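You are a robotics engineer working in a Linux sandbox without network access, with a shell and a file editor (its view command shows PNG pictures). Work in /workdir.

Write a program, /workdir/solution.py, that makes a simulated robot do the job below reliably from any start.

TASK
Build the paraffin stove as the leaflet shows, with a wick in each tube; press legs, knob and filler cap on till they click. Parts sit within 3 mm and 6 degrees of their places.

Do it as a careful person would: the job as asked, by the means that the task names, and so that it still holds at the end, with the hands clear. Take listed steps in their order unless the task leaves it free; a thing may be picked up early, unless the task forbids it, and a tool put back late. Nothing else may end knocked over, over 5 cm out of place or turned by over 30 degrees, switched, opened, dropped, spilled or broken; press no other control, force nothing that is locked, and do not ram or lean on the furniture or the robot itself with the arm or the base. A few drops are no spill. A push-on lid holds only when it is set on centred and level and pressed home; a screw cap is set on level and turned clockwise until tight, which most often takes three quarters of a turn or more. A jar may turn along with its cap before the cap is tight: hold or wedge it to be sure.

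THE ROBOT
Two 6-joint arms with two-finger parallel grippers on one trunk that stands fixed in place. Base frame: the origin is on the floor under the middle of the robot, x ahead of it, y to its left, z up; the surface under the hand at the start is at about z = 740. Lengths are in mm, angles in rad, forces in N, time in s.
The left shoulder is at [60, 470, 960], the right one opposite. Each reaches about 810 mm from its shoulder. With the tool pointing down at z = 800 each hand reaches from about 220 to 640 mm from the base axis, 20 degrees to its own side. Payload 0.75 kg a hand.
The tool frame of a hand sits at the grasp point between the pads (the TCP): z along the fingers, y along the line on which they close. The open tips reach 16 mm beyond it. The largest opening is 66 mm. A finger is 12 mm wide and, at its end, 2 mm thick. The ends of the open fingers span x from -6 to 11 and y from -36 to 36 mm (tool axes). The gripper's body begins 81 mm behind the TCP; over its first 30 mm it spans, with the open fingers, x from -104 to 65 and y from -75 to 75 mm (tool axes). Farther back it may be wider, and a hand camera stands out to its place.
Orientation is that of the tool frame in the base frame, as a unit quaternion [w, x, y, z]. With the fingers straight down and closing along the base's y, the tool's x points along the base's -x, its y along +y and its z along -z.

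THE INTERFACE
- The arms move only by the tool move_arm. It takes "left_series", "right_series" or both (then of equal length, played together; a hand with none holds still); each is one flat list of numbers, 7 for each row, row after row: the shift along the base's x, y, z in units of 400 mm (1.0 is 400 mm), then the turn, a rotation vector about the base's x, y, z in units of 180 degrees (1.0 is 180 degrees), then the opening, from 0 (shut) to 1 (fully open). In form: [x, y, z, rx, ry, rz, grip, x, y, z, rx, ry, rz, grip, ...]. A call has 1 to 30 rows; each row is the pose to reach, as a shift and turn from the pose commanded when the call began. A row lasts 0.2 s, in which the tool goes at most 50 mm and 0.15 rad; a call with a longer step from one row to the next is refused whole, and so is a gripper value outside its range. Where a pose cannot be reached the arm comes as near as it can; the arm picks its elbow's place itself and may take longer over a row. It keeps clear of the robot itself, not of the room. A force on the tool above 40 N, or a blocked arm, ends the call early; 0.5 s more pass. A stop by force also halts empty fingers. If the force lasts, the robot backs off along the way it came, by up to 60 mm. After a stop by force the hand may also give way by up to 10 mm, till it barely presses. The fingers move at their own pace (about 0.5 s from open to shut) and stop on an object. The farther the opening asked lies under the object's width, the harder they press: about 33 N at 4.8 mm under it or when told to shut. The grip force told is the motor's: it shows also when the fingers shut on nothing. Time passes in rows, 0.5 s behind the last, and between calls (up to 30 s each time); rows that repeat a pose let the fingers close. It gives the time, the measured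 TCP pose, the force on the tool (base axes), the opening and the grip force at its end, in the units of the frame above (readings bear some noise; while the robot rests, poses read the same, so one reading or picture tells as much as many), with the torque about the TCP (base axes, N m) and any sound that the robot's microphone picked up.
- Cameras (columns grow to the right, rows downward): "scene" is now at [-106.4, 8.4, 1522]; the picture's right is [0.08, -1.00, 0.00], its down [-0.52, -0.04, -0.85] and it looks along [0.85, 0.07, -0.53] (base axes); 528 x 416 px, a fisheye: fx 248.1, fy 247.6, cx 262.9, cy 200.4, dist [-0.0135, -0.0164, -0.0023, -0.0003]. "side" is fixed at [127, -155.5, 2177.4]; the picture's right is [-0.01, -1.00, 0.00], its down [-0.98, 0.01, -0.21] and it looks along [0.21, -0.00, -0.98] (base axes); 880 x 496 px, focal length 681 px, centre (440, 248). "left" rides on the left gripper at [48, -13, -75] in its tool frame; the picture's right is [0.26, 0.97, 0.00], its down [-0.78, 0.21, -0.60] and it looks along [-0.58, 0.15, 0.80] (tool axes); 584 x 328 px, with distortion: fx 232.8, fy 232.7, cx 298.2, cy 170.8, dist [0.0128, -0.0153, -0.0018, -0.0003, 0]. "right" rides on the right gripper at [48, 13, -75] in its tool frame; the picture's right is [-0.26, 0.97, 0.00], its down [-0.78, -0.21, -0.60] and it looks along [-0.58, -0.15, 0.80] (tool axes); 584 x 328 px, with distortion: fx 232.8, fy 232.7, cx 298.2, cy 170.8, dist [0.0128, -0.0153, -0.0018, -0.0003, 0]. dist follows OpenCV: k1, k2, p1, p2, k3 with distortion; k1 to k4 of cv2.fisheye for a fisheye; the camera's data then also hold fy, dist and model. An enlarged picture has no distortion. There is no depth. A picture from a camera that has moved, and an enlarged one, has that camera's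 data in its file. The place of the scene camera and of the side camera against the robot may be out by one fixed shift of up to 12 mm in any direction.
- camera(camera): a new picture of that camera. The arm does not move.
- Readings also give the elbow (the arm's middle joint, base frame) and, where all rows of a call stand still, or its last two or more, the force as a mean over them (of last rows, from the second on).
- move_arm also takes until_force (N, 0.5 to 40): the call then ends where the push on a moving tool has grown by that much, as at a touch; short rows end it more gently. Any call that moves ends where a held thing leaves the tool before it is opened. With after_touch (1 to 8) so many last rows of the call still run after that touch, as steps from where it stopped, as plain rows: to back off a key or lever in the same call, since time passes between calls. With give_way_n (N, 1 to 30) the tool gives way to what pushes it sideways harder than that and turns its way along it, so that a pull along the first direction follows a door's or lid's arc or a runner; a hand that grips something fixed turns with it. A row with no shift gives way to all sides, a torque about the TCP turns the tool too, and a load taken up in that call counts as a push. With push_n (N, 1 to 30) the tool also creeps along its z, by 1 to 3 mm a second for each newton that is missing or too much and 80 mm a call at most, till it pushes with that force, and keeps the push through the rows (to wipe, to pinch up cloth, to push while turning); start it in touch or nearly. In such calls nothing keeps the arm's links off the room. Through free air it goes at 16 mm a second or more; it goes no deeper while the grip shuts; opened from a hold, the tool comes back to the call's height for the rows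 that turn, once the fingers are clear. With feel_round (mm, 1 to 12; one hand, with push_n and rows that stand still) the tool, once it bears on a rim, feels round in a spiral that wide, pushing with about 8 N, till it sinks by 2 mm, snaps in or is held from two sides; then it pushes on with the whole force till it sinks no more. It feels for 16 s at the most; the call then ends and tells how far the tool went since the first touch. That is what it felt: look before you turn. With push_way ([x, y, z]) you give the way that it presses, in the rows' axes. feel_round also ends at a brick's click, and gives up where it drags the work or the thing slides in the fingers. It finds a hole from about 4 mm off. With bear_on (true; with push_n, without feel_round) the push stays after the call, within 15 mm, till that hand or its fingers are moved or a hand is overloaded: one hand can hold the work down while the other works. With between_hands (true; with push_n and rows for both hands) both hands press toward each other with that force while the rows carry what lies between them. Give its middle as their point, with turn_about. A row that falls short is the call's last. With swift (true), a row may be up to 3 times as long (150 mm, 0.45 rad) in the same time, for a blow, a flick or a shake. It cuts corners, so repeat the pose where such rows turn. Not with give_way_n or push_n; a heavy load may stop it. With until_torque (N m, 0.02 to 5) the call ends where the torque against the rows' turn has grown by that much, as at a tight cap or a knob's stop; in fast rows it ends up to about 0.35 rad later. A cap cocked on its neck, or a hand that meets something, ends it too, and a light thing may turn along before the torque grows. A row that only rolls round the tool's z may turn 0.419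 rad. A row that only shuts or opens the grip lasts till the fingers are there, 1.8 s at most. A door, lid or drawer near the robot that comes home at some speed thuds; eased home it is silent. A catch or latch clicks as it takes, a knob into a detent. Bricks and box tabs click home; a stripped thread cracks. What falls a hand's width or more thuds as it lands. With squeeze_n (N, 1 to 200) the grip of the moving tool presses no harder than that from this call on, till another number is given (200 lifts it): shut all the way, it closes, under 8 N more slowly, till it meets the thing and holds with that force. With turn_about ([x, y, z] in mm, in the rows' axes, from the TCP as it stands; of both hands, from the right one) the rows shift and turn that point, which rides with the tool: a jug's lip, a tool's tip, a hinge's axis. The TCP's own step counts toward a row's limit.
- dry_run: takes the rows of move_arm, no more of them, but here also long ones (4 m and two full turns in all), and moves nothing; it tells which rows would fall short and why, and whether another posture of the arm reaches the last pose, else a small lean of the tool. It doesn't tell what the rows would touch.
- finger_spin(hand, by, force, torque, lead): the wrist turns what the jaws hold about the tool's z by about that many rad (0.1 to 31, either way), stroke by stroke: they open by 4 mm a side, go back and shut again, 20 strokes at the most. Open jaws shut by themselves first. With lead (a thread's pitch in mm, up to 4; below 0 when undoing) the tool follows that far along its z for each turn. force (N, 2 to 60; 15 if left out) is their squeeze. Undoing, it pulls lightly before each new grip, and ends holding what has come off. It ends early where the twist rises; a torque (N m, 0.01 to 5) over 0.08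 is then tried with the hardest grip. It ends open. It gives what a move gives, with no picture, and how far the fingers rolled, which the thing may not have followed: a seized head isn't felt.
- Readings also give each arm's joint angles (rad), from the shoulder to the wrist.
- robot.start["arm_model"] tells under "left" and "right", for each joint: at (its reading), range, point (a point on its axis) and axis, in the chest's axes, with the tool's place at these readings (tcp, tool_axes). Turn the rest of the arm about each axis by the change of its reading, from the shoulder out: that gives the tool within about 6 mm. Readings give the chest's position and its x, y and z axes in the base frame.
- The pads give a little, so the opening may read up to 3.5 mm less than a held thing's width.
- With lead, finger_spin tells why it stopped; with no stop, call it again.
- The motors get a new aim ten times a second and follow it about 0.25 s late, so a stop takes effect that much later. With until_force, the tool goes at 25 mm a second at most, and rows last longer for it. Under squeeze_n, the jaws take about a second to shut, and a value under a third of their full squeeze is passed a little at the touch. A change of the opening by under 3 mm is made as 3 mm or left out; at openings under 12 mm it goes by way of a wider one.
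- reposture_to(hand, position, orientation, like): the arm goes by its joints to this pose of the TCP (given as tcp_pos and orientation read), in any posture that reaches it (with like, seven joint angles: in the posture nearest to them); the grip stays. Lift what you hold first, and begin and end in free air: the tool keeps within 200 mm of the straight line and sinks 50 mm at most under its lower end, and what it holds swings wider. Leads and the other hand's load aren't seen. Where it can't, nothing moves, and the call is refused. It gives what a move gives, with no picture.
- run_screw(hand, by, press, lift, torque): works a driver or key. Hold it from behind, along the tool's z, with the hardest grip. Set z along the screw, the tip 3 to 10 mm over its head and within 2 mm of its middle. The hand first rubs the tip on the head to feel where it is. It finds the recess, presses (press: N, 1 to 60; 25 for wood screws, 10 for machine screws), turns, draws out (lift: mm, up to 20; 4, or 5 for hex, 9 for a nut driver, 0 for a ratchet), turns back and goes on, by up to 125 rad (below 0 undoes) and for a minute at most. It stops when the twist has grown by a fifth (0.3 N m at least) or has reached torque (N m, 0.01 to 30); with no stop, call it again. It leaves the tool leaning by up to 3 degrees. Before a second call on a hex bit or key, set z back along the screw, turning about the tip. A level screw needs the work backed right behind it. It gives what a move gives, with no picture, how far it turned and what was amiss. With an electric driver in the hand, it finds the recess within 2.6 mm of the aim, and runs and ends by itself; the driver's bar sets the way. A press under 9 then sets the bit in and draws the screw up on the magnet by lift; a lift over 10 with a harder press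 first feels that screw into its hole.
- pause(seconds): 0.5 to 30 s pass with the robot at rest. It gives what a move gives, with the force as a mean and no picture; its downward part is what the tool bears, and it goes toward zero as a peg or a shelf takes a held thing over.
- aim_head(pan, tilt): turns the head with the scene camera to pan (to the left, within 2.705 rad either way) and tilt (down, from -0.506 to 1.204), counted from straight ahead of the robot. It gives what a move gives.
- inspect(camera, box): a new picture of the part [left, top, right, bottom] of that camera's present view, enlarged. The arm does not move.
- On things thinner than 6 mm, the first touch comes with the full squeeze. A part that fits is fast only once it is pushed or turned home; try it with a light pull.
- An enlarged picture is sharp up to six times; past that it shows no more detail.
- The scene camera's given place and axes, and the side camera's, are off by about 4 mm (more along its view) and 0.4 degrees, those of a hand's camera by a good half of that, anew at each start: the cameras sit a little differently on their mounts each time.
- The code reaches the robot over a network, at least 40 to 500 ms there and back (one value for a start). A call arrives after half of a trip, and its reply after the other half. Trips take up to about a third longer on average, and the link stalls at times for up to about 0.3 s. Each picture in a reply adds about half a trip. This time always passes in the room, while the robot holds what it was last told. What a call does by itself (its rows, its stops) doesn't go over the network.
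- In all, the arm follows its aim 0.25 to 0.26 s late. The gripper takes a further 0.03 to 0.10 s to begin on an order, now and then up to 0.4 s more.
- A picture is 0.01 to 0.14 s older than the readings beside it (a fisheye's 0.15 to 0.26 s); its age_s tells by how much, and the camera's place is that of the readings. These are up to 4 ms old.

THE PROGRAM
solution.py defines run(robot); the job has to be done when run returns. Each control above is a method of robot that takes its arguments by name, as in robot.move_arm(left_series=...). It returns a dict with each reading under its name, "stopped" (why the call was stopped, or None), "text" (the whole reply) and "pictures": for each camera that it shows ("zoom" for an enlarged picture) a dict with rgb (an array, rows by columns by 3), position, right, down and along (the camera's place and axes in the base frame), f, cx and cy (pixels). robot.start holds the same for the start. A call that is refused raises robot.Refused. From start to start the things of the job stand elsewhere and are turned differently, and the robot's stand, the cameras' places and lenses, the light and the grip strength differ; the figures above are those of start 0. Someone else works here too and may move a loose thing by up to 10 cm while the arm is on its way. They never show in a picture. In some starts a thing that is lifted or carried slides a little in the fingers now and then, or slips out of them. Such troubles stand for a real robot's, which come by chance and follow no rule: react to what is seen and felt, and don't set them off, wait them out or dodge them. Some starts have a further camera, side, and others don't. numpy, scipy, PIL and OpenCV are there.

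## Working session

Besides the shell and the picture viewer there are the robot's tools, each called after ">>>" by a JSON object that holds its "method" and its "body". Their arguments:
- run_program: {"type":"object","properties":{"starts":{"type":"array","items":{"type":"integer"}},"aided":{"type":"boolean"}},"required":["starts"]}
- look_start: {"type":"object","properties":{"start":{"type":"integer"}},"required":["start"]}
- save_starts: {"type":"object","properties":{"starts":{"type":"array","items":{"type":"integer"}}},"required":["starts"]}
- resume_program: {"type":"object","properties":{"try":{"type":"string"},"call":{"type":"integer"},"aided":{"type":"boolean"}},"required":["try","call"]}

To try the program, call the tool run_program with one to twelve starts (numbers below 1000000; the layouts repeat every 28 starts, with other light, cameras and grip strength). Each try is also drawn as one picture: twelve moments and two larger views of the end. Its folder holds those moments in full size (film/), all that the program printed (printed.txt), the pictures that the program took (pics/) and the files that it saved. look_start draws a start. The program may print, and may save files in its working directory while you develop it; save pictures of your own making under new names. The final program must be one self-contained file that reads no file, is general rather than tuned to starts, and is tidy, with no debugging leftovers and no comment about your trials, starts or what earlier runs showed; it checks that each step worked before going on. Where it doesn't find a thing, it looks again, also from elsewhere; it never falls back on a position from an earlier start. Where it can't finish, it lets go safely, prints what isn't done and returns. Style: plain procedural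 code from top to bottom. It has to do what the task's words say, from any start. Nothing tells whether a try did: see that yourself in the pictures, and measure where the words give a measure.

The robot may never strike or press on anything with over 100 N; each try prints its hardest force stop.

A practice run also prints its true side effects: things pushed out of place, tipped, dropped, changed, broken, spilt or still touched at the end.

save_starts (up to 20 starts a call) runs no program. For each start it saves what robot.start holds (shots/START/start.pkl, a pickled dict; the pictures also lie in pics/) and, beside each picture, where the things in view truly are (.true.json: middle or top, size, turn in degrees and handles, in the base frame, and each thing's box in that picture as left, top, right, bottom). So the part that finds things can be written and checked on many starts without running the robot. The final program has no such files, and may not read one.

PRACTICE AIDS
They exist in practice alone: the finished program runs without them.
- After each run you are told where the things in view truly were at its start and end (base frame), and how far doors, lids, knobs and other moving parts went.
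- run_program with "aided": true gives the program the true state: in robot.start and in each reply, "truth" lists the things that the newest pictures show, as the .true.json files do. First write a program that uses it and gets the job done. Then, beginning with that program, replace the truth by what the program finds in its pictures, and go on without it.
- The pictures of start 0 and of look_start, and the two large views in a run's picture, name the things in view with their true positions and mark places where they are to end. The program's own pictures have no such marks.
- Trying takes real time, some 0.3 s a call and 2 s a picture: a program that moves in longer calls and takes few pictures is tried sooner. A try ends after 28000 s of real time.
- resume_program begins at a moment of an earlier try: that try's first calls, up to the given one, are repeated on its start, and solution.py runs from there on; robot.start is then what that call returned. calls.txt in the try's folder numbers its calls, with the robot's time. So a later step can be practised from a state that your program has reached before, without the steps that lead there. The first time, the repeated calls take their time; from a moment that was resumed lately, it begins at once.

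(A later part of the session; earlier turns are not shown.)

```bash
cd /workdir; cat src/c_vision.py; cat src/dbg.py; cat t52.py; cat lq.sh; ls runs | tail -8
```

```text
# ---------------------------------------------------------------- pictures

def picture_pose(p):
    T = shift(p['position'])
    T[:3, :3] = Rotation.from_matrix(np.array([p['right'], p['down'], p['along']], float).T).as_matrix()
    return T


def develop(p, arm):
    """A picture with its lens, its place and the arms as they stood."""
    pic = Record(rgb=np.asarray(p['rgb']), arm=arm, given=picture_pose(p), f=np.array([p['f'], p.get('fy', p['f'])]),
                 centre=np.array([p['cx'], p['cy']]), lens=p.get('model'), dist=p.get('dist'), fields={},
                 doubt=0.4 if arm else 1.5, faint=0.04, fix=np.eye(4))
    if arm:
        arm.q = settle_reading(arm, arm.q, pic.given @ inv(arm.given_mount), 0.1)
        pic.q = arm.q
    pic.stance = [(a, a.q, a.width) for a in WORLD.arms]
    return pic


def photograph(arm, box=None):
    """A new picture from a hand's camera or, with no arm given, from the scene camera."""
    name = arm.side if arm else 'scene'
    if box is None:
        return develop(listen(WORLD.robot.camera(camera=name))['pictures'][name], arm)
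    return develop(listen(WORLD.robot.inspect(camera=name, box=[int(b) for b in box]))['pictures']['zoom'], arm)


def camera_pose(pic):
    return pic.fix @ (tool_pose(pic.arm, pic.q) @ pic.arm.mount if pic.arm else WORLD.scene_fix @ pic.given)


def pixels(pic, points, camera=None):
    p = carry(inv(camera_pose(pic) if camera is None else camera), points)
    flat = p[..., :2] / np.maximum(p[..., 2:], 1e-3)
    r = np.minimum(norm(flat), 50)[..., None] + 1e-9
    if pic.lens == 'fisheye':
        a = np.arctan(r)
        flat = unit(flat) * a * np.polyval([*pic.dist[::-1], 1], a * a)
    elif pic.lens:
        k1, k2, p1, p2, k3 = pic.dist
        r2, x, y = np.minimum(r * r, 3.), flat[..., :1], flat[..., 1:]
        skew = np.concatenate([2 * p1 * x * y + p2 * (r2 + 2 * x * x), p1 * (r2 + 2 * y * y) + 2 * p2 * x * y], -1)
        flat = flat * np.polyval([k3, k2, k1, 1], r2) + skew * (r2 < 3)
    return pic.centre + pic.f * flat


def in_frame(pic, uv, border=3):
    return ((uv > border) & (uv < np.array(pic.rgb.shape[1::-1]) - 1 - border)).all(-1)


def zoom(arm, points, margin):
    """An enlarged picture that shows the points with so many mm around them."""
    whole = arm.whole if arm else WORLD.scene
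    camera = tool_pose(arm) @ arm.mount if arm else camera_pose(whole)
    around = np.vstack([np.eye(3), -np.eye(3)]) * margin
    uv = pixels(whole, (np.reshape(points, (-1, 1, 3)) + around).reshape(-1, 3), camera)
    size = np.array(whole.rgb.shape[1::-1], float)
    low, high = np.clip(uv.min(0), 0, size), np.clip(uv.max(0), 0, size)
    shape = size if arm else np.full(2, size[0])
    half = np.minimum(shape * np.clip(((high - low) / shape).max(), 1 / 6, 0.9), size) / 2
    middle = np.clip((low + high) / 2, half, size - half)
    return photograph(arm, np.r_[middle - half, middle + half].round())


def sample(image, uv):
    flat = np.clip(uv, -9, 9999).reshape(-1, 2).astype(np.float32)
    grid = np.resize(flat, (len(flat) // 1000 + 1, 1000, 2))
    values = cv2.remap(image, grid, None, cv2.INTER_LINEAR)
    return values.reshape(-1, *image.shape[2:])[:len(flat)].reshape(uv.shape[:-1] + image.shape[2:])


def edge_field(pic, blur):
    """Thin edges as vectors of twice their angle, spread over so many pixels."""
    if 'thin' not in pic.fields:
        tone = cv2.GaussianBlur(np.sqrt(pic.rgb.astype(np.float32) + 4), (0, 0), 0.9)
        gx, gy = cv2.Sobel(tone, -1, 1, 0) / 8, cv2.Sobel(tone, -1, 0, 1) / 8
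        z = ((gx + 1j * gy) ** 2).sum(2)
        strength, angle = np.abs(z).astype(np.float32), np.angle(z) / 2
        here = np.dstack(np.meshgrid(np.arange(z.shape[1]), np.arange(z.shape[0])))
        step = np.dstack([np.cos(angle), np.sin(angle)])
        crest = (strength >= sample(strength, here + step)) & (strength >= sample(strength, here - step))
        pic.grain = 3 * np.sqrt(np.percentile(strength, 35)) + pic.faint
        z = z * crest / (strength + pic.grain ** 2)
        pic.fields.update(tone=tone, thin=np.dstack([z.real, z.imag]).astype(np.float32))
    if blur not in pic.fields:
        pic.fields[blur] = cv2.GaussianBlur(pic.fields['thin'], (0, 0), blur) * np.float32(2.5 * blur)
    return pic.fields[blur]


def new_edges(pic, before):
    """A copy of the picture with only its strong edges, less those of an earlier picture from the same place."""
    pic, before = (Record(**{**vars(p), 'fields': {}, 'faint': 0.25}) for p in (pic, before))
    edge_field(pic, 1.5)
    size = pic.rgb.shape[1::-1]
    rays = np.dstack([(np.dstack(np.meshgrid(*map(np.arange, size))) - pic.centre) / pic.f, np.ones(size[::-1])])
    old = sample(edge_field(before, 1.5), pixels(before, carry(camera_pose(pic), 800 * rays)))
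    pic.fields['thin'] *= np.clip(1.2 - 2.4 * (old * unit(pic.fields['thin'])).sum(-1, keepdims=True), 0, 1)
    del pic.fields[1.5]
    return pic


def edge_score(pic, uv, normals, blur):
    doubled = np.stack([normals[..., 0] ** 2 - normals[..., 1] ** 2, 2 * normals[..., 0] * normals[..., 1]], -1)
    return np.clip((sample(edge_field(pic, blur), uv) * doubled).sum(-1), -0.3, 1)


def tint(shape, pic, uv):
    """How strongly the picture shows the model's colour at these pixels; above 0 is enough."""
    if shape.colour is None:
        return np.zeros(uv.shape[:-1])
    if shape.colour not in pic.fields:
        r, g, b = cv2.GaussianBlur(pic.rgb.astype(np.float32), (0, 0), 1.5).transpose(2, 0, 1)
        pic.fields[shape.colour] = {'red': (r - np.maximum(g, b)) / (r + 15) - 0.45,
                                    'yellow': (g - b - np.abs(r - g)) / (g + 15) - 0.25,
                                    'white': np.log((b + 10) / (cv2.blur(b, (61, 61)) + 10)) / 3}[shape.colour]
    return np.clip(sample(pic.fields[shape.colour], uv), -0.5, 0.2)


def core(shape):
    """Some points inside a round, solid part."""
    return polar(0.4 * shape.radius, np.arange(7) * 2.4, np.linspace(0.2, 0.8, 7) * shape.height)


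def outline(shape, eye, spacing):
    """Points on the model's edges with their directions, for an eye in the model's frame."""
    points, ways = [], []
    lines = list(shape.lines)
    for r, z, x, y in shape.rings:
        a = np.linspace(0, 2 * np.pi, int(np.clip(2 * np.pi * r / spacing, 6, 22 + r)), endpoint=False)
        points.append(polar(r, a, z) + [x, y, 0])
        ways.append(polar(1, a + np.pi / 2))
    for r, z, x, y in shape.wires:
        a = np.linspace(0, 2 * np.pi, int(np.clip(2 * np.pi * r / spacing, 6, 22 + r)), endpoint=False)
        wire = polar(r, a, z) + [x, y, 0]
        across = 1.2 * unit(np.cross(polar(1, a + np.pi / 2), wire - eye))
        points += [wire + across, wire - across]
        ways += [polar(1, a + np.pi / 2)] * 2
    for r, low, high, x, y in shape.sides:
        d = eye[:2] - [x, y]
        for a in np.arctan2(d[1], d[0]) + np.array([1, -1]) * np.arccos(min(1, r / (norm(d) + 1e-6))):
            lines.append(polar(r, a, np.array([low, high])) + [x, y, 0])
    for a, b in lines:
        n = int(np.clip(norm(b - a) / spacing, 2, 40))
        points.append(a + np.outer((np.arange(n) + .5) / n, b - a))
        ways.append(np.tile(unit(b - a), (n, 1)))
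    return np.vstack(points), np.vstack(ways)


def robot_balls(stance):
    balls = [arm_balls(arm, q, width) for arm, q, width in stance]
    return np.vstack([b[0] for b in balls]), np.concatenate([b[1] for b in balls])


def sightings(shape, T, pic, others):
    """The edge points that the picture should show, and how they move in it with the model's pose."""
    camera, pivot = camera_pose(pic), carry(T, shape.middle)
    eye = camera[:3, 3]
    scale = pic.f[0] / max(norm(pivot - eye), 50)
    points, ways = outline(shape, carry(inv(T), eye), 5 / scale)
    points, ways = carry(T, points), ways @ T[:3, :3].T
    keep = in_frame(pic, pixels(pic, points, camera)) & (np.abs((ways * unit(points - eye)).sum(1)) < 0.97)
    if others is not None:
        keep &= ~blocked(points, eye, pack([(shape, T)])) & ~blocked(points, eye, others)
        keep &= ~shaded(points, eye, *robot_balls(pic.stance))
    points, ways = points[keep], ways[keep]
    uv = pixels(pic, points, camera)
    slope = np.stack([pixels(pic, points + 0.01 * e, camera) - uv for e in np.eye(3)], -1) * 100
    along = (slope @ ways[..., None])[..., 0]
    J = np.concatenate([slope, np.cross((points - pivot)[:, None], slope)], -1)
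    return Record(pic=pic, uv=uv, normals=unit(along)[:, ::-1] * [1, -1], J=J, scale=scale, slip=pic.doubt * scale,
                  share=keep.mean(), lengths=norm(along) / scale)


def slack(shifts, turns, point=None, axes=np.eye(3)):
    """How unsure a pose is: mm along and degrees about the axes, turning about the point or the model's middle."""
    return [(np.broadcast_to(shifts, 3), np.broadcast_to(turns, 3) * DEG, point, axes)]


def spread(slacks, pivot):
    columns = []
    for shifts, turns, point, axes in slacks:
        lever = np.zeros(3) if point is None else pivot - point
        columns += [np.r_[a * s, 0, 0, 0] for a, s in zip(axes.T, shifts)]
        columns += [np.r_[np.cross(a, lever), a] * t for a, t in zip(axes.T, turns)]
    return np.linalg.cholesky(np.transpose(columns) @ np.array(columns) + np.diag([1e-6] * 3 + [1e-10] * 3))


def stacked(seen, L):
    """Pixel shifts for all unknowns: the pose, and a small shift of each picture."""
    for i, s in enumerate(seen):
        s.A = np.concatenate([s.J @ L, np.zeros((len(s.uv), 2, 2 * len(seen)))], -1)
        s.A[:, :, 6 + 2 * i:8 + 2 * i] = s.slip * np.eye(2)
    return np.vstack([(s.A * s.normals[..., None]).sum(1) for s in seen])


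def climb(seen, L, start):
    """Random search from many guesses, on ever sharper edges, for the pose that suits the pictures best."""
    across = stacked(seen, L)
    metric, stride = across.T @ across / len(across), len(across) // 260 + 1

    def merit(x, blur):
        total = [edge_score(s.pic, s.uv[::stride] + np.tensordot(x, s.A[::stride], (-1, -1)), s.normals[::stride], blur)
                 for s in seen]
        return np.concatenate(total, -1).mean(-1) - 0.004 * (x * x).sum(-1)

    wander = np.sqrt(np.trace(metric))
    blurs = [b for b in (12, 6, 3, 1.5) if b < max(wander / 3.5, 3.1)]
    x = np.vstack([start, 1.2 * RNG.normal(size=(1500, len(start)))])
    x = x[np.r_[0, np.argsort(-merit(x, blurs[0]))[:31]]]
    for blur in blurs:
        step = np.linalg.cholesky(np.linalg.inv(metric / (0.6 * blur) ** 2 + 5 * np.eye(len(start))))
        for size in (1, 1, 0.7, 0.7, 0.4):
            tries = x[:, None] + size * RNG.normal(size=(len(x), 14, len(start))) @ step.T
            tries[:, 0] = x
            merits = merit(tries, blur)
            x = tries[np.arange(len(x)), merits.argmax(1)]
        x = x[np.argsort(-merits.max(1))[:max(8, len(x) * 2 // 3)]]
    return x[0]


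def nearest_edges(s, uv, reach):
    """For each point the way along its normal to the best edge nearby, and a weight."""
    edge_field(s.pic, 1.5)
    steps = np.arange(-reach - 1, reach + 1.01, 0.5)
    line = uv[:, None] + steps[:, None] * s.normals[:, None]
    tone = sum(sample(s.pic.fields['tone'], line + k * s.normals[:, None, ::-1] * [1, -1]) for k in (-1.5, 0, 1.5)) / 3
    g = norm(tone[:, 2:] - tone[:, :-2])
    left, mid, right = g[:, :-2], g[:, 1:-1], g[:, 2:]
    merit = mid * (mid >= left) * (mid >= right) * np.exp(-(steps[2:-2] / reach) ** 2 * 1.5)
    pick = np.arange(len(uv)), merit.argmax(1)
    bend = np.minimum(left[pick] - 2 * mid[pick] + right[pick], -1e-6)
    way = steps[2:-2][pick[1]] + 0.5 * np.clip(0.5 * (left[pick] - right[pick]) / bend, -1, 1)
    return way, (merit[pick] > 0) * mid[pick] ** 2 / (mid[pick] ** 2 + s.pic.grain ** 2) * in_frame(s.pic, uv)


def fit(shape, guess, slacks, pics, others):
    """The model's pose by the pictures, with a score from 0 to 1 for how well its edges are borne out, and its
    covariance, to which only those pictures contribute that do bear it out."""
    pivot = carry(guess, shape.middle)
    L = spread(slacks, pivot)
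    x, T = np.zeros(6 + 2 * len(pics)), guess
    for reach in (None, None, 3, 2, 2):
        seen = [sightings(shape, T, pic, others) for pic in pics]
        if sum(len(s.uv) for s in seen) < 10:
            return Record(pose=guess, score=0., count=0, seen=seen)
        across = stacked(seen, L)
        for s in seen:
            s.uv = s.uv - s.A[..., :6] @ x[:6]
        if reach is None:
            x = climb(seen, L, x)
        else:
            found = [nearest_edges(s, s.uv + s.A @ x, reach) for s in seen]
            goal = across @ x + np.concatenate([f[0] for f in found])
            noise = np.concatenate([np.full(len(s.uv), np.hypot(0.5, 0.12 * s.scale)) for s in seen])
            for _ in range(6):
                weight = np.concatenate([f[1] for f in found]) / (noise ** 2 + (across @ x - goal) ** 2) / 3
                x = np.linalg.solve(across.T @ (across * weight[:, None]) + np.eye(len(x)), across.T @ (weight * goal))
        T = twist(L @ x[:6], pivot) @ guess
    scores = [edge_score(s.pic, s.uv + s.A @ x, s.normals, 1.5) for s in seen]
    weight *= np.concatenate([np.full(len(s), s.sum() > 0.3 * len(s) + 1.5) for s in scores])
    cover = np.linalg.inv(across.T @ (across * weight[:, None]) + np.eye(len(x)))[:6, :6]
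    return Record(pose=T, score=np.concatenate(scores).mean(), count=len(across), seen=seen, x=x, cover=L @ cover @ L.T)


import pickle as _pickle, types as _types, time as _time, sys as _sys, traceback as _tb, os as _os
np.set_printoptions(precision=2, suppress=True, linewidth=200)
class _P(_pickle.Pickler):
    def reducer_override(self, o):
        return (_types.SimpleNamespace, (), dict(vars(o))) if type(o) is Record else NotImplemented
class _U(_pickle.Unpickler):
    def find_class(self, m, n): return Record if n == 'SimpleNamespace' else super().find_class(m, n)
class _pk:
    dump = staticmethod(lambda o, f: (_P(f).dump(o), f.close()))
    load = staticmethod(lambda f: _U(f).load())
DBG = Record(n=0, log=[], calls=0, t0=_time.time(), fits=[], truth={}, spent={}, now=0, glides=[], fit_time=0)
import builtins as _b
def _out(*a):
    if WORLD.robot is None and not DBG.calls or DBG.__dict__.get('loud'): return _b.print(*a)
    with open('say.txt', 'a') as f: _b.print(*a, file=f)
def print(*a, **k):
    _b.print(*a, **k)
    if DBG.calls and not DBG.__dict__.get('loud'): _out(*a)
def say(*a):
    _out(f'[{DBG.calls}]', *[round(float(v), 2) if isinstance(v, (float, np.floating)) else v for v in a])
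def overlay(pic, items, s=1):
    im = (255 * (pic.rgb[:, :, ::-1] / 255.) ** 0.7).astype(np.uint8)
    im = cv2.resize(im, None, fx=s, fy=s, interpolation=cv2.INTER_CUBIC)
    for uv, col in items:
        for u in uv:
            if np.abs(u).max() < 5000: cv2.circle(im, tuple(np.round(((u + .5) * s - .5) * 16).astype(int)), 9, col, -1, cv2.LINE_AA, 4)
    return im[::-1, ::-1].copy() if pic.arm else im
def shape_name(shape): return ([k for k, v in globals().items() if v is shape] + ['STOVE'])[0]
class Spy:
    def __init__(self, robot): self.r = robot; self.start = robot.start; self.Refused = robot.Refused
    def __getattr__(self, name):
        def f(**kw):
            t0 = _time.time(); r = getattr(self.r, name)(**kw); DBG.calls += 1; DBG.spent[name] = DBG.spent.get(name, 0) + _time.time() - t0; DBG.now = r.get('time_s', DBG.now)
            for t in r.get('truth') or []: DBG.truth[(t['name'], round(t['centre'][0] / 20), round(t['centre'][1] / 20))] = t
            DBG.log.append((name, kw, {k: v for k, v in r.items() if k not in ('pictures', 'truth')})); DBG.last = r
            if r.get('stopped'): say('STOPPED', name, r['stopped'].replace('the force on the tool passed its limit at', 'F').replace('(the readings are from after the stop)', '')[:110])
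            for l in r.get('text', '').split('\n'):
                if any(w in l for w in ('sound', 'click', 'thud', 'heard')): say('SOUND', l[:150])
            return r
        return f
def slim(o):
    d = {k: v for k, v in vars(o).items() if k not in ('fields', 'arm', 'stance', 'rgb')}
    d['arm'] = o.arm.side if o.arm else None; d['stance'] = [(q, w) for _, q, w in o.stance]; d['camera'] = camera_pose(o)
    return d
_develop = develop
def develop(p, arm):
    pic = _develop(p, arm); pic.id = DBG.calls
    return pic
def keep(pic, name):
    _pk.dump(dict(slim(pic), rgb=pic.rgb), open(name + '.pic', 'wb'))
def save_state(name):
    robot = WORLD.robot; WORLD.robot = None
    for p in [WORLD.scene] + [a.whole for a in WORLD.arms] + [p for p, _ in WORLD.first_tiles or []]: p.fields = {}
    shapes = [t.shape for t in WORLD.things]
    for t in WORLD.things:
        if t in WORLD.built: t.news = []
    for t in WORLD.things: t.shape = shape_name(t.shape) if any(v is t.shape for v in globals().values()) else t.shape
    _pk.dump(WORLD, open(f'{name}.state', 'wb')); WORLD.robot = robot
    for t, s in zip(WORLD.things, shapes): t.shape = s
    say('state', name)
def load_state(path, robot=None):
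    vars(WORLD).update(vars(_pk.load(open(path, 'rb')))); WORLD.robot = robot
    for t in WORLD.things:
        if isinstance(t.shape, str): t.shape = globals()[t.shape]
        vars(t).setdefault('handled', False); vars(t).setdefault('guesses', []); vars(t).setdefault('news', [])
def load_pic(path):
    d = _pk.load(open(path, 'rb')); d['arm'] = {a.side: a for a in WORLD.arms}.get(d['arm']); d['fields'] = {}; d.setdefault('faint', 0.04)
    d['stance'] = [(a, q, w) for a, (q, w) in zip(WORLD.arms, d['stance'])]
    return Record(**d)
_fit = fit
def fit(shape, guess, slacks, pics, others):
    t0 = _time.time(); r = _fit(shape, guess, slacks, pics, others); DBG.fit_time += _time.time() - t0
    if DBG.__dict__.get('quiet'): return r
    nm = shape_name(shape); DBG.n += 1
    d = gap(r.pose, guess, shape.middle)
    say(f'  fit{DBG.n}', nm, [p.id for p in pics], f'sc {r.score:.2f} n {r.count}', d[:3], d[3:] / DEG)
    if WORLD.robot:
        for p in pics:
            if not _os.path.exists(f'p{p.id}.pic'): keep(p, f'p{p.id}')
        DBG.fits.append(dict(n=DBG.n, shape=nm, guess=guess, slacks=slacks, pics=[p.id for p in pics], others=others, pose=r.pose, score=r.score,
                             uv=[s.uv + s.A @ r.x if r.count else s.uv for s in r.seen]))
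    return r
def guarded(job, robot):
    try: job(Spy(robot))
    except Exception: print(_tb.format_exc()[-600:])
    _pk.dump((DBG.log, DBG.fits, DBG.truth), open('log.pkl', 'wb'))
    _pk.dump(DBG.glides, open('glides.pkl', 'wb'))
    say('real time', _time.time() - DBG.t0, {k: round(v) for k, v in DBG.spent.items()}, 'fits', DBG.fit_time)
def named(n): return [t for t in WORLD.things if t.name == n]
from t50 import *
import time
TRUE={(89,1):(343,133,757),(84,1):(351,-64,758),(87,0):(419,114,756),(90,0):(399,197,779),(93,0):(396,220,779),(94,0):(381,226,786),(95,1):(350,147,775),(86,2):(426,-67,920)}
SH={'wick':WICK,'leg':LEG,'inner sleeve':INNER,'knob':KNOB,'filler cap':CAP}
AREAS=lambda:[work_area(x0,x1,y0,y1) for x0,x1 in((-270,-50),(-50,240)) for y0,y1 in((-510,-200),(-200,110),(110,420))]
def prep(s,k):
    d=f'runs/032_start{s}'; call,name,p=drops(d)[k]
    nxt=min((f for f in glob.glob(d+'/s*_*.state') if int(f.split('_')[-1][:-6])>call),key=lambda f:int(f.split('_')[-1][:-6]),default=None)
    load_state(state_before(d,call)); c0,c1=tile_calls(d,5),tile_calls(d,call)
    WORLD.first_tiles=[(load_pic(f'{d}/p{c}.pic'),a) for c,a in zip(c0,AREAS())]
    tiles=[(load_pic(f'{d}/p{c}.pic'),a) for c,a in zip(c1,AREAS())]
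    fits=pickle.load(open(d+'/log.pkl','rb'))[1] if 0 else lib._pk.load(open(d+'/log.pkl','rb'))[1]
    last=[f for f in fits if max(f['pics'])<call and globals().get(f['shape']) is SH[name]][-1]
    thing=min((t for t in WORLD.things if t.name==name and t not in WORLD.built),key=lambda t:norm(t.pose[:3,3]-last['pose'][:3,3]))
    thing.pose=None; thing.tumbled=thing.handled=True; thing.examined=False; thing.last=carry(WORLD.tank.pose,p); thing.not_at=[]
    for a in WORLD.arms: a.q=a.aim=a.rest; a.load=None; a.width=66.
    return thing,tiles
if __name__=='__main__':
    ims=[]; lib._pk=lib.__dict__['_pk']
    for spec in sys.argv[1:]:
        s,k=map(int,spec.split(':')); thing,tiles=prep(s,k); t0=time.time()
        ok=search_fallen(thing,tiles); sh=thing.shape
        print(spec,thing.name,ok,f'{time.time()-t0:.0f}s',*((carry(thing.pose,sh.middle).round(),thing.pose[:3,2],len(thing.guesses),min(norm(carry(g,sh.middle)-TRUE.get((s,k),0)) for g in thing.guesses).round()) if ok else ()),'true',TRUE.get((s,k)),flush=True)
        print('    ',[(float(w),p) for i,(w,p) in enumerate(DBG.best) if all(norm(np.subtract(p,q))>12 for _,q in DBG.best[:i])][:4])
        if ok:
            m=carry(thing.pose,sh.middle); pic=min((p for p,_ in tiles),key=lambda p:np.abs(pixels(p,m)-264).max())
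            im=overlay(pic,[(sightings(sh,thing.pose,pic,screens(thing)).uv,(0,0,255))]); u=pixels(pic,m).astype(int)
            im=cv2.copyMakeBorder(im,130,130,130,130,cv2.BORDER_CONSTANT)[max(u[1],0):u[1]+260,max(u[0],0):u[0]+260]; im=cv2.resize(im,(260,260)); cv2.putText(im,spec,(5,20),0,0.6,(0,255,255),2); ims.append(im)
    if ims: cv2.imwrite(f'pics/{os.environ.get("O","a")}.png',np.hstack(ims))
#!/bin/bash
# only the unusual lines of a run
cd /workdir; for d in "$@"; do echo "== $d"; python3 - $d <<'PY'
import sys,re
L=[l.rstrip() for l in open(sys.argv[1]+'/say.txt')]
L=[l for l in L if not re.match(r'\[\d+\] +(fit|state)',l)]
block=[]; out=[]; first=True
for l in L:
    block.append(l[:130])
    if '=== DONE' in l:
        if first:
            first=False; block=[b for b in block if not (re.match(r'\[1\d\] search',b) and 'not found' not in b)]
        n=lambda w: sum(w in b for b in block)
        name=l.split('DONE ')[1].split(' time')[0]
        odd=n('trying')+n('STOPPED')+n('False')+n('set_down')+n('search')+n('thud')+(n('pick_up')!=1)+(n('measure')>(2 if 'outer' in l or 'shield' in l else 1))
        m=[b for b in block if 'pick_up' in b]
        if odd: print(' '.join(out)); out=[]; print('\n'.join(block))
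        else: out.append(name.split()[0][:4]+':'+re.search(r'(left|right) (\S+)',m[0]).group(0).replace('left ','L').replace('right ','R'))
        block=[]
print(' '.join(out)); print('\n'.join(block))
PY
done
032_start88
032_start89
032_start90
032_start91
032_start92
032_start93
032_start94
032_start95
```

```bash
cd /workdir; cat src/b_shapes.py
```

```text
# ---------------------------------------------------------------- shapes

def tube(inner, outer, low, high, x=0., y=0.):
    return shift(x, y, (low + high) / 2), (outer, outer, (high - low) / 2), inner


def block(x0, x1, y0, y1, low, high, turn=0.):
    centre = shift((x0 + x1) / 2, (y0 + y1) / 2, (low + high) / 2)
    return spin(2, turn) @ centre, ((x1 - x0) / 2, (y1 - y0) / 2, (high - low) / 2), -1.


def frame_lines(x0, x1, y0, y1, z):
    corners = [(x0, y0, z), (x1, y0, z), (x1, y1, z), (x0, y1, z)]
    return [(corners[i - 1], corners[i]) for i in range(4)]


def model(solids, rings=(), sides=(), lines=(), wires=(), colour=None):
    """Solids block the way and the view. Rings (radius, z, x, y), the outlines of upright round walls
    (radius, low, high, x, y), lines and rolled rims (radius, z) are what shows as edges. Beads stand for the
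    part while it is carried."""
    beads = []
    for T, half, inner in solids:
        for z in np.linspace(-half[2], half[2], int(half[2] / 11) + 2):
            if inner < 0:
                beads.append(carry(T, [[x, y, z] for x in (-half[0], 0, half[0]) for y in (-half[1], half[1])]))
                continue
            for r in [half[0]] + ([inner] if half[0] - 20 > inner > 20 else []):
                beads.append(carry(T, polar(r, np.linspace(0, 2 * np.pi, int(r / 3.3) + 4, endpoint=False), z)))
    beads = np.vstack(beads)
    return Record(solids=solids, rings=[(*r, 0, 0)[:4] for r in rings], sides=[(*s, 0, 0)[:5] for s in sides],
                  lines=np.array(lines, float).reshape(-1, 2, 3), wires=[(*w, 0, 0)[:4] for w in wires], colour=colour,
                  beads=beads, middle=(beads.min(0) + beads.max(0)) / 2, height=beads[:, 2].max(),
                  radius=norm(beads[:, :2]).max())


TUBES = polar(38.5, (22.5 + 45 * np.arange(8)) * DEG)[:, :2]
SOCKETS = polar(88., np.array([0, 120, 240]) * DEG)[:, :2]
NECK, PIN = np.array([46., -79.7]), np.array([-108., 0.])
FINS = np.array([60, 180, 300]) * DEG

TANK = model(
    [tube(0, 112, 0, 44), tube(0, 104, 44, 54), tube(0, 85, 54, 61), tube(0, 74.5, 123, 126), tube(73, 74.5, 126, 132),
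     tube(52.5, 54, 126, 132), tube(0, 21, 126, 135), tube(0, 25, 126, 130), tube(7.8, 11, 54, 74, *NECK),
     tube(0, 3, 88, 102, *PIN), block(-119, -20, -6.5, 6.5, 85, 88)]
    + [tube(4.25, 6.8, 60, 128.5, *p) for p in TUBES] + [tube(5.25, 8.9, 54, 84, *p) for p in SOCKETS],
    rings=[(21, 135), (74.5, 132), (74.5, 123), (54, 132), (54, 126), (7.7, 74, *NECK), (10.9, 72.8, *NECK),
           (2, 102, *PIN), (3, 88, *PIN)]
    + [(r, z, *p) for p in TUBES for r, z in ((4.25, 126.8), (6.8, 128.5))]
    + [(r, z, *p) for p in SOCKETS for r, z in ((5.25, 82.7), (8.9, 84))],
    sides=[(112, 10, 30), (11, 62, 72, *NECK), (3, 89, 100, *PIN)] + [(8.9, 66, 82, *p) for p in SOCKETS],
    lines=frame_lines(-119, -20, -6.5, 6.5, 87.8))
WICK = model([tube(0, 4, 0, 83)], rings=[(3, 83), (3, 0)], sides=[(3.95, 1, 82)], colour='white')
LEG = model([tube(0, 5, 0, 166), tube(0, 3, 166, 177)], rings=[(2, 177), (5, 166), (4, 0)],
            sides=[(5, 1, 166), (3, 167, 176)])
KNOB = model([tube(0, 9.5, 0, 21), tube(0, 6.3, 21, 24)], rings=[(9.5, 0), (9.5, 21), (6.3, 24), (4, 0)],
             sides=[(9.5, 0, 21)], colour='red')
CAP = model([tube(0, 14.5, 0, 14.8), tube(0, 13.6, 14.8, 16)], rings=[(14.5, 0), (12, 0), (14.5, 14.8), (13.6, 16)],
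            sides=[(14.6, 0, 14.8)], colour='yellow')
INNER, OUTER, SHIELD = (model([tube(r - 0.6, r + 0.2, 0, h - 1)], sides=[(r, 4, h - 4)], wires=[(r, 1.2), (r, h - 1.2)])
                        for r, h in ((27.6, 85), (48.5, 90), (69.1, 92)))
SPREADER = model([tube(0, 25, 0, 8), tube(0, 29.5, 8, 10.4), tube(0, 7, 10.4, 26.4), tube(0, 5.5, 26.4, 28)],
                 rings=[(25, 1.2), (29.5, 8), (29.5, 10.4), (7, 10.4), (7, 26.4), (5.5, 28)], sides=[(7, 11, 26)])
STAND = model([tube(56, 100, 0, 4)] + [block(46.5, 97.5, -3, 3, 4, 23.5, a) for a in FINS],
              rings=[(100, 4), (56, 4), (100, 0), (56, 0)] + [(3.6, 4, *p) for p in SOCKETS],
              lines=[carry(spin(2, a), [[x, y, z], [97.5, y, z]])
                     for a in FINS for y in (-3, 3) for x, z in ((56, 4), (46.5, 23.5))]
              + [carry(spin(2, a), [[x, y, 4], [x, y, 23.5]]) for a in FINS for y in (-3, 3) for x in (46.5, 97.5)])
LEG_ENDS = model(LEG.solids, rings=LEG.rings, sides=[(5, 1, 14), (5, 152, 166), (3, 167, 176)])
SLENDER, SMALL, WIDE, REVERSIBLE = (WICK, LEG), (KNOB, CAP), (OUTER, SHIELD, STAND), (WICK, INNER, OUTER, SHIELD)
WICK_HOLES = [(x, y) for y in (-54, -18, 18, 54) for x in (-22.5, 22.5)]
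LEG_HOLES = [(0, y) for y in (-40, 0, 40)]
WICK_RACK = model([block(-35, 35, -68, 68, 0, 30)], rings=[(3, 83, *p) for p in WICK_HOLES],
                  sides=[(4, 31, 82, *p) for p in WICK_HOLES], lines=frame_lines(-35, 35, -68, 68, 30))
LEG_RACK = model([block(-14, 14, -56, 56, 0, 40)], rings=[(2.5, 177, *p) for p in LEG_HOLES],
                 sides=[(5, 41, 166, *p) for p in LEG_HOLES], lines=frame_lines(-14, 14, -56, 56, 40))
BATTENS = model([block(-85, 85, y - 5, y + 5, -12, 0) for y in (-40, 40)])
BOARD = model([block(-205, 135, -375, 379, -12, 0)], lines=frame_lines(-205, 135, -375, 379, 0))
TABLE = model([block(-240, 600, -800, 800, -60, -12), block(165, 400, -130, 600, -12, 330)])
CART = model([block(-400, 186, -610, 610, 0, 845)] + [tube(0, 120, 845, 870, 60, y) for y in (-470, 470)])

GRIPPER = np.array([(x, y, -87, 14) for x in (-6, 6) for y in np.linspace(-62, 62, 7)]
                   + [(x, y, z, 5.5) for x in (-14, 14) for y in (-72, -58, 58, 72) for z in (-77, -97)]
                   + [(x, side * y, -90, 10) for x, y in ((-19, 60), (-25, 42), (-28, 20)) for side in (1, -1)]
                   + [(x, y, z, 17) for x, z in ((-90, -110), (-72, -118)) for y in (-10, 10)]
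                   + [(-45, 0, -121, 18), (-7, 0, -118, 28), (0, 0, -155, 36), (0, 0, -192, 37)], float)


def finger_edges(z):
    """Back edge, front edge, inner face and outer face of a shut finger at z in the tool frame."""
    return (np.interp(z, [-75, -66, 16], [-26, -31, -1]), np.interp(z, [-75, -62, -50, -39, 16], [18, 30, 32, 22, 10]),
            0.102 * (16 - z), np.minimum(2 + 0.38 * (16 - z), 27))


def finger_balls():
    balls = []
    for z in (15, 11, 5, -3, -13, -26, -40, -54, -69):
        back, front, inner, outer = finger_edges(z)
        r = (outer - inner) / 2
        along = np.linspace(back + .7 * r, front - .7 * r, 3)
        balls += [(x, side * (inner + r), z, r) for x in along for side in (1, -1)]
    return np.array(balls)


FINGERS = finger_balls()


def arm_balls(arm, q, width=None, load=None):
    """Balls (centres and radii) that cover hand, load, wrist, forearm and upper arm, for any number of postures.
    The last three cover the shoulder."""
    upper, fore, tool = (arm.base @ T for T in links(arm, q + arm.offset))
    lens = arm.mount[:3, 3]
    groups = [(tool, np.vstack([FINGERS, GRIPPER, [*(lens + [4, 0, -7]), 14], [*(lens + [-17, 0, -11]), 8]])),
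              (fore @ spin(2, (q + arm.offset)[..., 3]), np.array([(0, y, 234, 33) for y in (-19, 19)])),
              (fore, np.array([(0, 0, z, 44 if z == 0 else 34) for z in np.linspace(0, 280, 8)])),
              (upper, np.array([(0, 0, z, 44) for z in np.linspace(300, 0, 7)] + [(0, 0, -50, 70)]))]
    if load is not None:
        groups.insert(1, (tool, np.c_[load, np.zeros(len(load))]))
    centres = np.concatenate([carry(T, balls[:, :3]) for T, balls in groups], -2)
    half_open = np.asarray(arm.width if width is None else width)[..., None, None] / 2
    centres[..., :len(FINGERS), :] += half_open * np.sign(FINGERS[:, 1:2]) * tool[..., None, :3, 1]
    return centres, np.concatenate([balls[:, 3] for _, balls in groups])


def pack(bodies):
    """Solids of the bodies (model, pose), as arrays."""
    solids = [(T @ S, half, inner) for shape, T in bodies for S, half, inner in shape.solids]
    into = inv(np.array([s[0] for s in solids]))
    return Record(turn=into[:, :3, :3].transpose(2, 1, 0).reshape(3, -1).astype(np.float32),
                  move=into[:, :3, 3].T.astype(np.float32), half=np.array([s[1] for s in solids], np.float32).T,
                  inner=np.array([s[2] for s in solids], np.float32))


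def pose_of(thing):
    return tool_pose(thing.arm) @ thing.hold if thing.arm else thing.pose


def room(*without, margin=0.):
    """All that is known to stand about, but for the things named; it may be made wider by a margin."""
    bodies = [(t.shape, pose_of(t)) for t in WORLD.things if t.pose is not None and t not in without]
    solids = pack(bodies + [(CART, np.eye(4))])
    solids.half[:2] += margin
    return solids


def screens(*without, margin=0.):
    """What may stand in the way of a view."""
    return room(WORLD.board, WORLD.table, *without, margin=margin)


def local(points, solids):
    return (points.astype(np.float32) @ solids.turn).reshape(points.shape[:-1] + solids.move.shape) + solids.move


def distance(points, solids):
    """Distance from each point to the nearest solid."""
    flat, out = points.reshape(-1, 3), []
    for i in range(0, len(flat), 2000):
        p = local(flat[i:i + 2000], solids)
        r, d = np.sqrt(p[:, 0] ** 2 + p[:, 1] ** 2), np.abs(p) - solids.half
        wall = np.maximum(np.where(solids.inner > 0, solids.inner - r, -99), r - solids.half[0])
        d[:, 0] = np.where(solids.inner < 0, d[:, 0], wall)
        d[:, 1, solids.inner >= 0] = -99
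        out.append((np.sqrt((np.maximum(d, 0) ** 2).sum(1)) + np.minimum(d.max(1), 0)).min(1))
    return np.concatenate(out).reshape(points.shape[:-1])


def blocked(points, eye, solids, skin=0.6):
    """Which points lie behind a solid, seen from the eye."""
    o = local(points, solids)
    d = local(eye, solids) - o + 1e-6
    half = solids.half - np.array([[skin / 2], [skin / 2], [skin / 3]])
    a, b = (-half - o) / d, (half - o) / d
    near = np.maximum(np.minimum(a, b).max(1), skin / norm(points - eye)[:, None])
    far = np.minimum(np.maximum(a, b).min(1), 1)
    closest = np.clip(-(o[:, :2] * d[:, :2]).sum(1) / (d[:, :2] ** 2).sum(1), near, far)
    r_min, r_near, r_far = (np.hypot(o[:, 0] + t * d[:, 0], o[:, 1] + t * d[:, 1]) for t in (closest, near, far))
    in_wall = (r_min < half[0]) & (np.maximum(r_near, r_far) > solids.inner + skin / 2)
    return ((near < far) & ((solids.inner < 0) | in_wall)).any(1)


def shaded(points, eye, centres, radii):
    """Which points lie behind one of the balls, seen from the eye."""
    keep = norm(centres - eye) > radii + 4
    c, reach = centres[keep] - eye, norm(points - eye)[:, None]
    along = unit(points - eye) @ c.T
    t = np.clip(along, 0, reach)
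    return ((c * c).sum(1) - 2 * t * along + t * t < (radii[keep] + 1.5) ** 2).any(1)
```

```bash
cd /workdir; cat dry.py; cat t50.py; cat ed.py
```

```text
import lib,sys,time,json,glob,os
from lib import *
DBG.quiet=True
N=Record(hops=0,plays=0,note=[])
def reposture(arm,aim): arm.q=arm.aim=np.array(aim); N.hops+=1; return {'stopped':None}
def play(arm,aims,**k):
    arm.q=arm.aim=np.array(aims[-1]); N.plays+=1; arm.width=arm.grip*66 if arm.grip else N.width
    return {'stopped':None}
lib.reposture,lib.play=reposture,play
lib.aim_for=lambda arm,q,way=None:q
lib.learn_drag=lambda *a:None
lib.refit=lambda t,p:True
lib.follow_stove=lambda:None
def pic(arm,*a): return Record(arm=arm,q=arm.q if arm else None,fix=np.eye(4),given=WORLD.scene.given)
lib.zoom=pic
lib.stove_picture=lambda arm,*a:[pic(arm)]
def fit(shape,guess,d,pics,o): return Record(pose=guess,score=.8,count=99,cover=np.eye(6)*(1e-6 if len(pics)>1 else 1))
lib.fit=fit
def press(a,t,h,f): t.fast=len(f)>3; return t.fast
lib.press=press
def release(a,f=lib.release):
    t=a.load; f(a)
    if t.arm: N.note.append('HANDED'); return
    if t.shape is WICK and t.pose[2,3]>800: t.pose=shift(0,0,-8)@t.pose
    else: t.pose=shift(0,0,2)@t.pose
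lib.release=release
def pick_up(p,f=lib.pick_up):
    N.width=p.width-1.5 if p.width>3 else 3; N.note.append(f'{p.arm.side[0]}{p.merit:.0f}'+(f'(t{np.arccos(-p.grip[2,2])/DEG:.0f}{"u" if p.grip[2,0]>0 else "d"}h{carry(p.grip, PAD)[2]:.0f})' if os.environ.get('V') else '')); f(p)
lib.pick_up=pick_up
def watch_from(*a,f=lib.watch_from):
    r=f(*a)
    if not r: N.note.append('BLIND')
    return r
lib.watch_from=watch_from
def set_down(*a,f=lib.set_down): N.note.append('STOPOVER'); f(*a)
lib.set_down=set_down
lib.print=lambda *a:N.note.append('['+' '.join(map(str,a))+']')
lib.ATTEMPTS=4
def tamp(*a,f=lib.tamp): N.width=0; f(*a)
lib.tamp=tamp
def named(n): return [t for t in WORLD.things if t.name == n]
def layout(s):
    d={}
    for f in glob.glob(f'shots/{s}/pics/*.true.json'):
        for t in json.load(open(f))['things']: d[t['name']]=np.array(t['centre'][:2])
    return d
import pickle; BLOBS=pickle.load(open("dev/blobs.pkl","rb"))
def setup(s,seed=0):
    known=os.path.exists(f'dev/survey{s}.state'); rng=np.random.default_rng(s+100*seed)
    load_state('runs/013_start11/found.state'); arms,scene,fix=WORLD.arms,WORLD.scene,WORLD.scene_fix
    load_state(f'dev/survey{s if known else 11}.state'); WORLD.arms,WORLD.scene,WORLD.scene_fix=arms,scene,fix
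    scene.fix=np.eye(4)
    for a in arms: a.q=a.aim=a.rest; a.bearing=False; a.retreat=None; a.load=None; a.grip=1.; a.width=66.
    for t in WORLD.things: vars(t).update(missed=False,failures=0,detours=0,home=None,examined=True,fast=False,tumbled=t.shape is KNOB)
    WORLD.robot=Record(Refused=KeyError); WORLD.built=[WORLD.tank]; WORLD.doubtful=False; WORLD.current=WORLD.worker=None
    d=layout(s); C=shift(d['stove tank'][0]+3,d['stove tank'][1],752)@inv(WORLD.tank.pose)
    for t in WORLD.things:
        if t.pose is not None: t.pose=C@t.pose
        if not known and t.name in d and t.shape in (INNER,OUTER,SHIELD,SPREADER): t.pose=shift(*d[t.name],752)
    for t in named('filler cap')+named('knob'):
        if not known or t.pose is None or seed:
            t.pose=None; v,xy,_=BLOBS[s][t.shape is KNOB]; real=-240<=xy[0]<-110 and v>.145
            for k in range(9999):
                ways=stances(t.shape); p=xy+[6,0]+rng.normal(0,3+k/10,2) if real else (rng.uniform(-215,-110),rng.uniform(-300,170))
                P=WORLD.board.pose@shift(*p,0 if p[0]>-205 else -12)@(spin(2,rng.uniform(0,7))@ways[2] if t.shape is KNOB else ways[0])
                if distance(carry(P,t.shape.beads),room(t,WORLD.table)).min()>-.5 and distance(carry(P,t.shape.beads),room(t,WORLD.board,WORLD.table)).min()>1: t.pose=P; break
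if __name__=='__main__':
  for s in map(int,sys.argv[1:]):
    setup(s,int(os.environ.get('SEED',0))); P0=[carry(t.pose,t.shape.middle) for t in named("filler cap")+named("knob")]; t0=time.time(); N.hops=N.plays=0; out=[]
    for name,nom in STEPS[:int(os.environ.get('N',99))]:
        N.note=[]
        try: lib.install(name,nom)
        except Trouble as e: out.append(name[:5]+" FAILED "+" ".join(N.note)[:90]); break
        out.append(name[:2]+':'+' '.join(N.note))
    N.note=[]; lib.clear_away(); out+=N.note
    print(s,*[carry(inv(WORLD.tank.pose),p)[:2].astype(int) for p in P0],f'{time.time()-t0:.0f}s hops {N.hops} plays {N.plays}',' '.join(out),flush=True)
import lib,sys,re,pickle,glob,json,os
from lib import *
DBG.quiet=True
def tile_calls(d,after):
    kinds=[l.split()[3] for l in open(d+'/calls.txt')]
    for i in range(after,len(kinds)-6):
        if kinds[i:i+6]==['inspect']*6 and (i+6==len(kinds) or kinds[i+6]!='inspect' or after>20): return list(range(i+1,i+7))
def drops(d): return [(int(m[1]),m[2],np.array(m[3].split(),float)) for m in re.finditer(r'\[(\d+)\] DROP ([a-z ]+) \[(.*?)\]',open(d+'/say.txt').read())]
def state_before(d,call):
    return max((f for f in glob.glob(d+'/s*_*.state') if int(f.split('_')[-1][:-6])<call),key=lambda f:int(f.split('_')[-1][:-6]))
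if __name__=='__main__':
    ims=[]
    for spec in sys.argv[1:]:
        s,k,t=map(int,spec.split(':')); d=f'runs/032_start{s}'; call,name,p=drops(d)[k]
        load_state(state_before(d,call)); c0,c1=tile_calls(d,5),tile_calls(d,call)
        a,b=load_pic(f'{d}/p{c0[t]}.pic'),load_pic(f'{d}/p{c1[t]}.pic')
        im=(255*(b.rgb[:,:,::-1]/255.)**.7).astype(np.uint8); im=cv2.resize(im,(426,426*im.shape[0]//im.shape[1])); print(s,name,b.rgb.shape,a.f,b.f,a.centre,b.centre)
        cv2.putText(im,f'{s} {name}',(5,20),0,0.6,(0,255,255),2); ims.append(im)
    while len(ims)%3: ims.append(ims[0]*0)
    cv2.imwrite('pics/a.png',np.vstack([np.hstack(ims[i:i+3]) for i in range(0,len(ims),3)]))
def sub(path,*pairs):
    path='/workdir/src/'+path if '/' not in path else path
    s=open(path).read()
    for a,b in zip(pairs[::2],pairs[1::2]):
        assert s.count(a)==1,(path,a,s.count(a)); s=s.replace(a,b)
    open(path,'w').write(s)
def swap(path,start,end,new):
    path='/workdir/src/'+path if '/' not in path else path
    s=open(path).read(); a=s.index(start); b=s.index(end,a+1) if end else len(s)
    open(path,'w').write(s[:a]+new+s[b:])
```

```bash
cd /workdir; cat src_032/[a-z]_*.py > solution.py; python3 -c "import ast;ast.parse(open('solution.py').read())"; grep -n "DBG\|say(" solution.py; wc solution.py; cp solution.py sol_clean_032.py
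```

```text
 2062 13265 97727 solution.py
```

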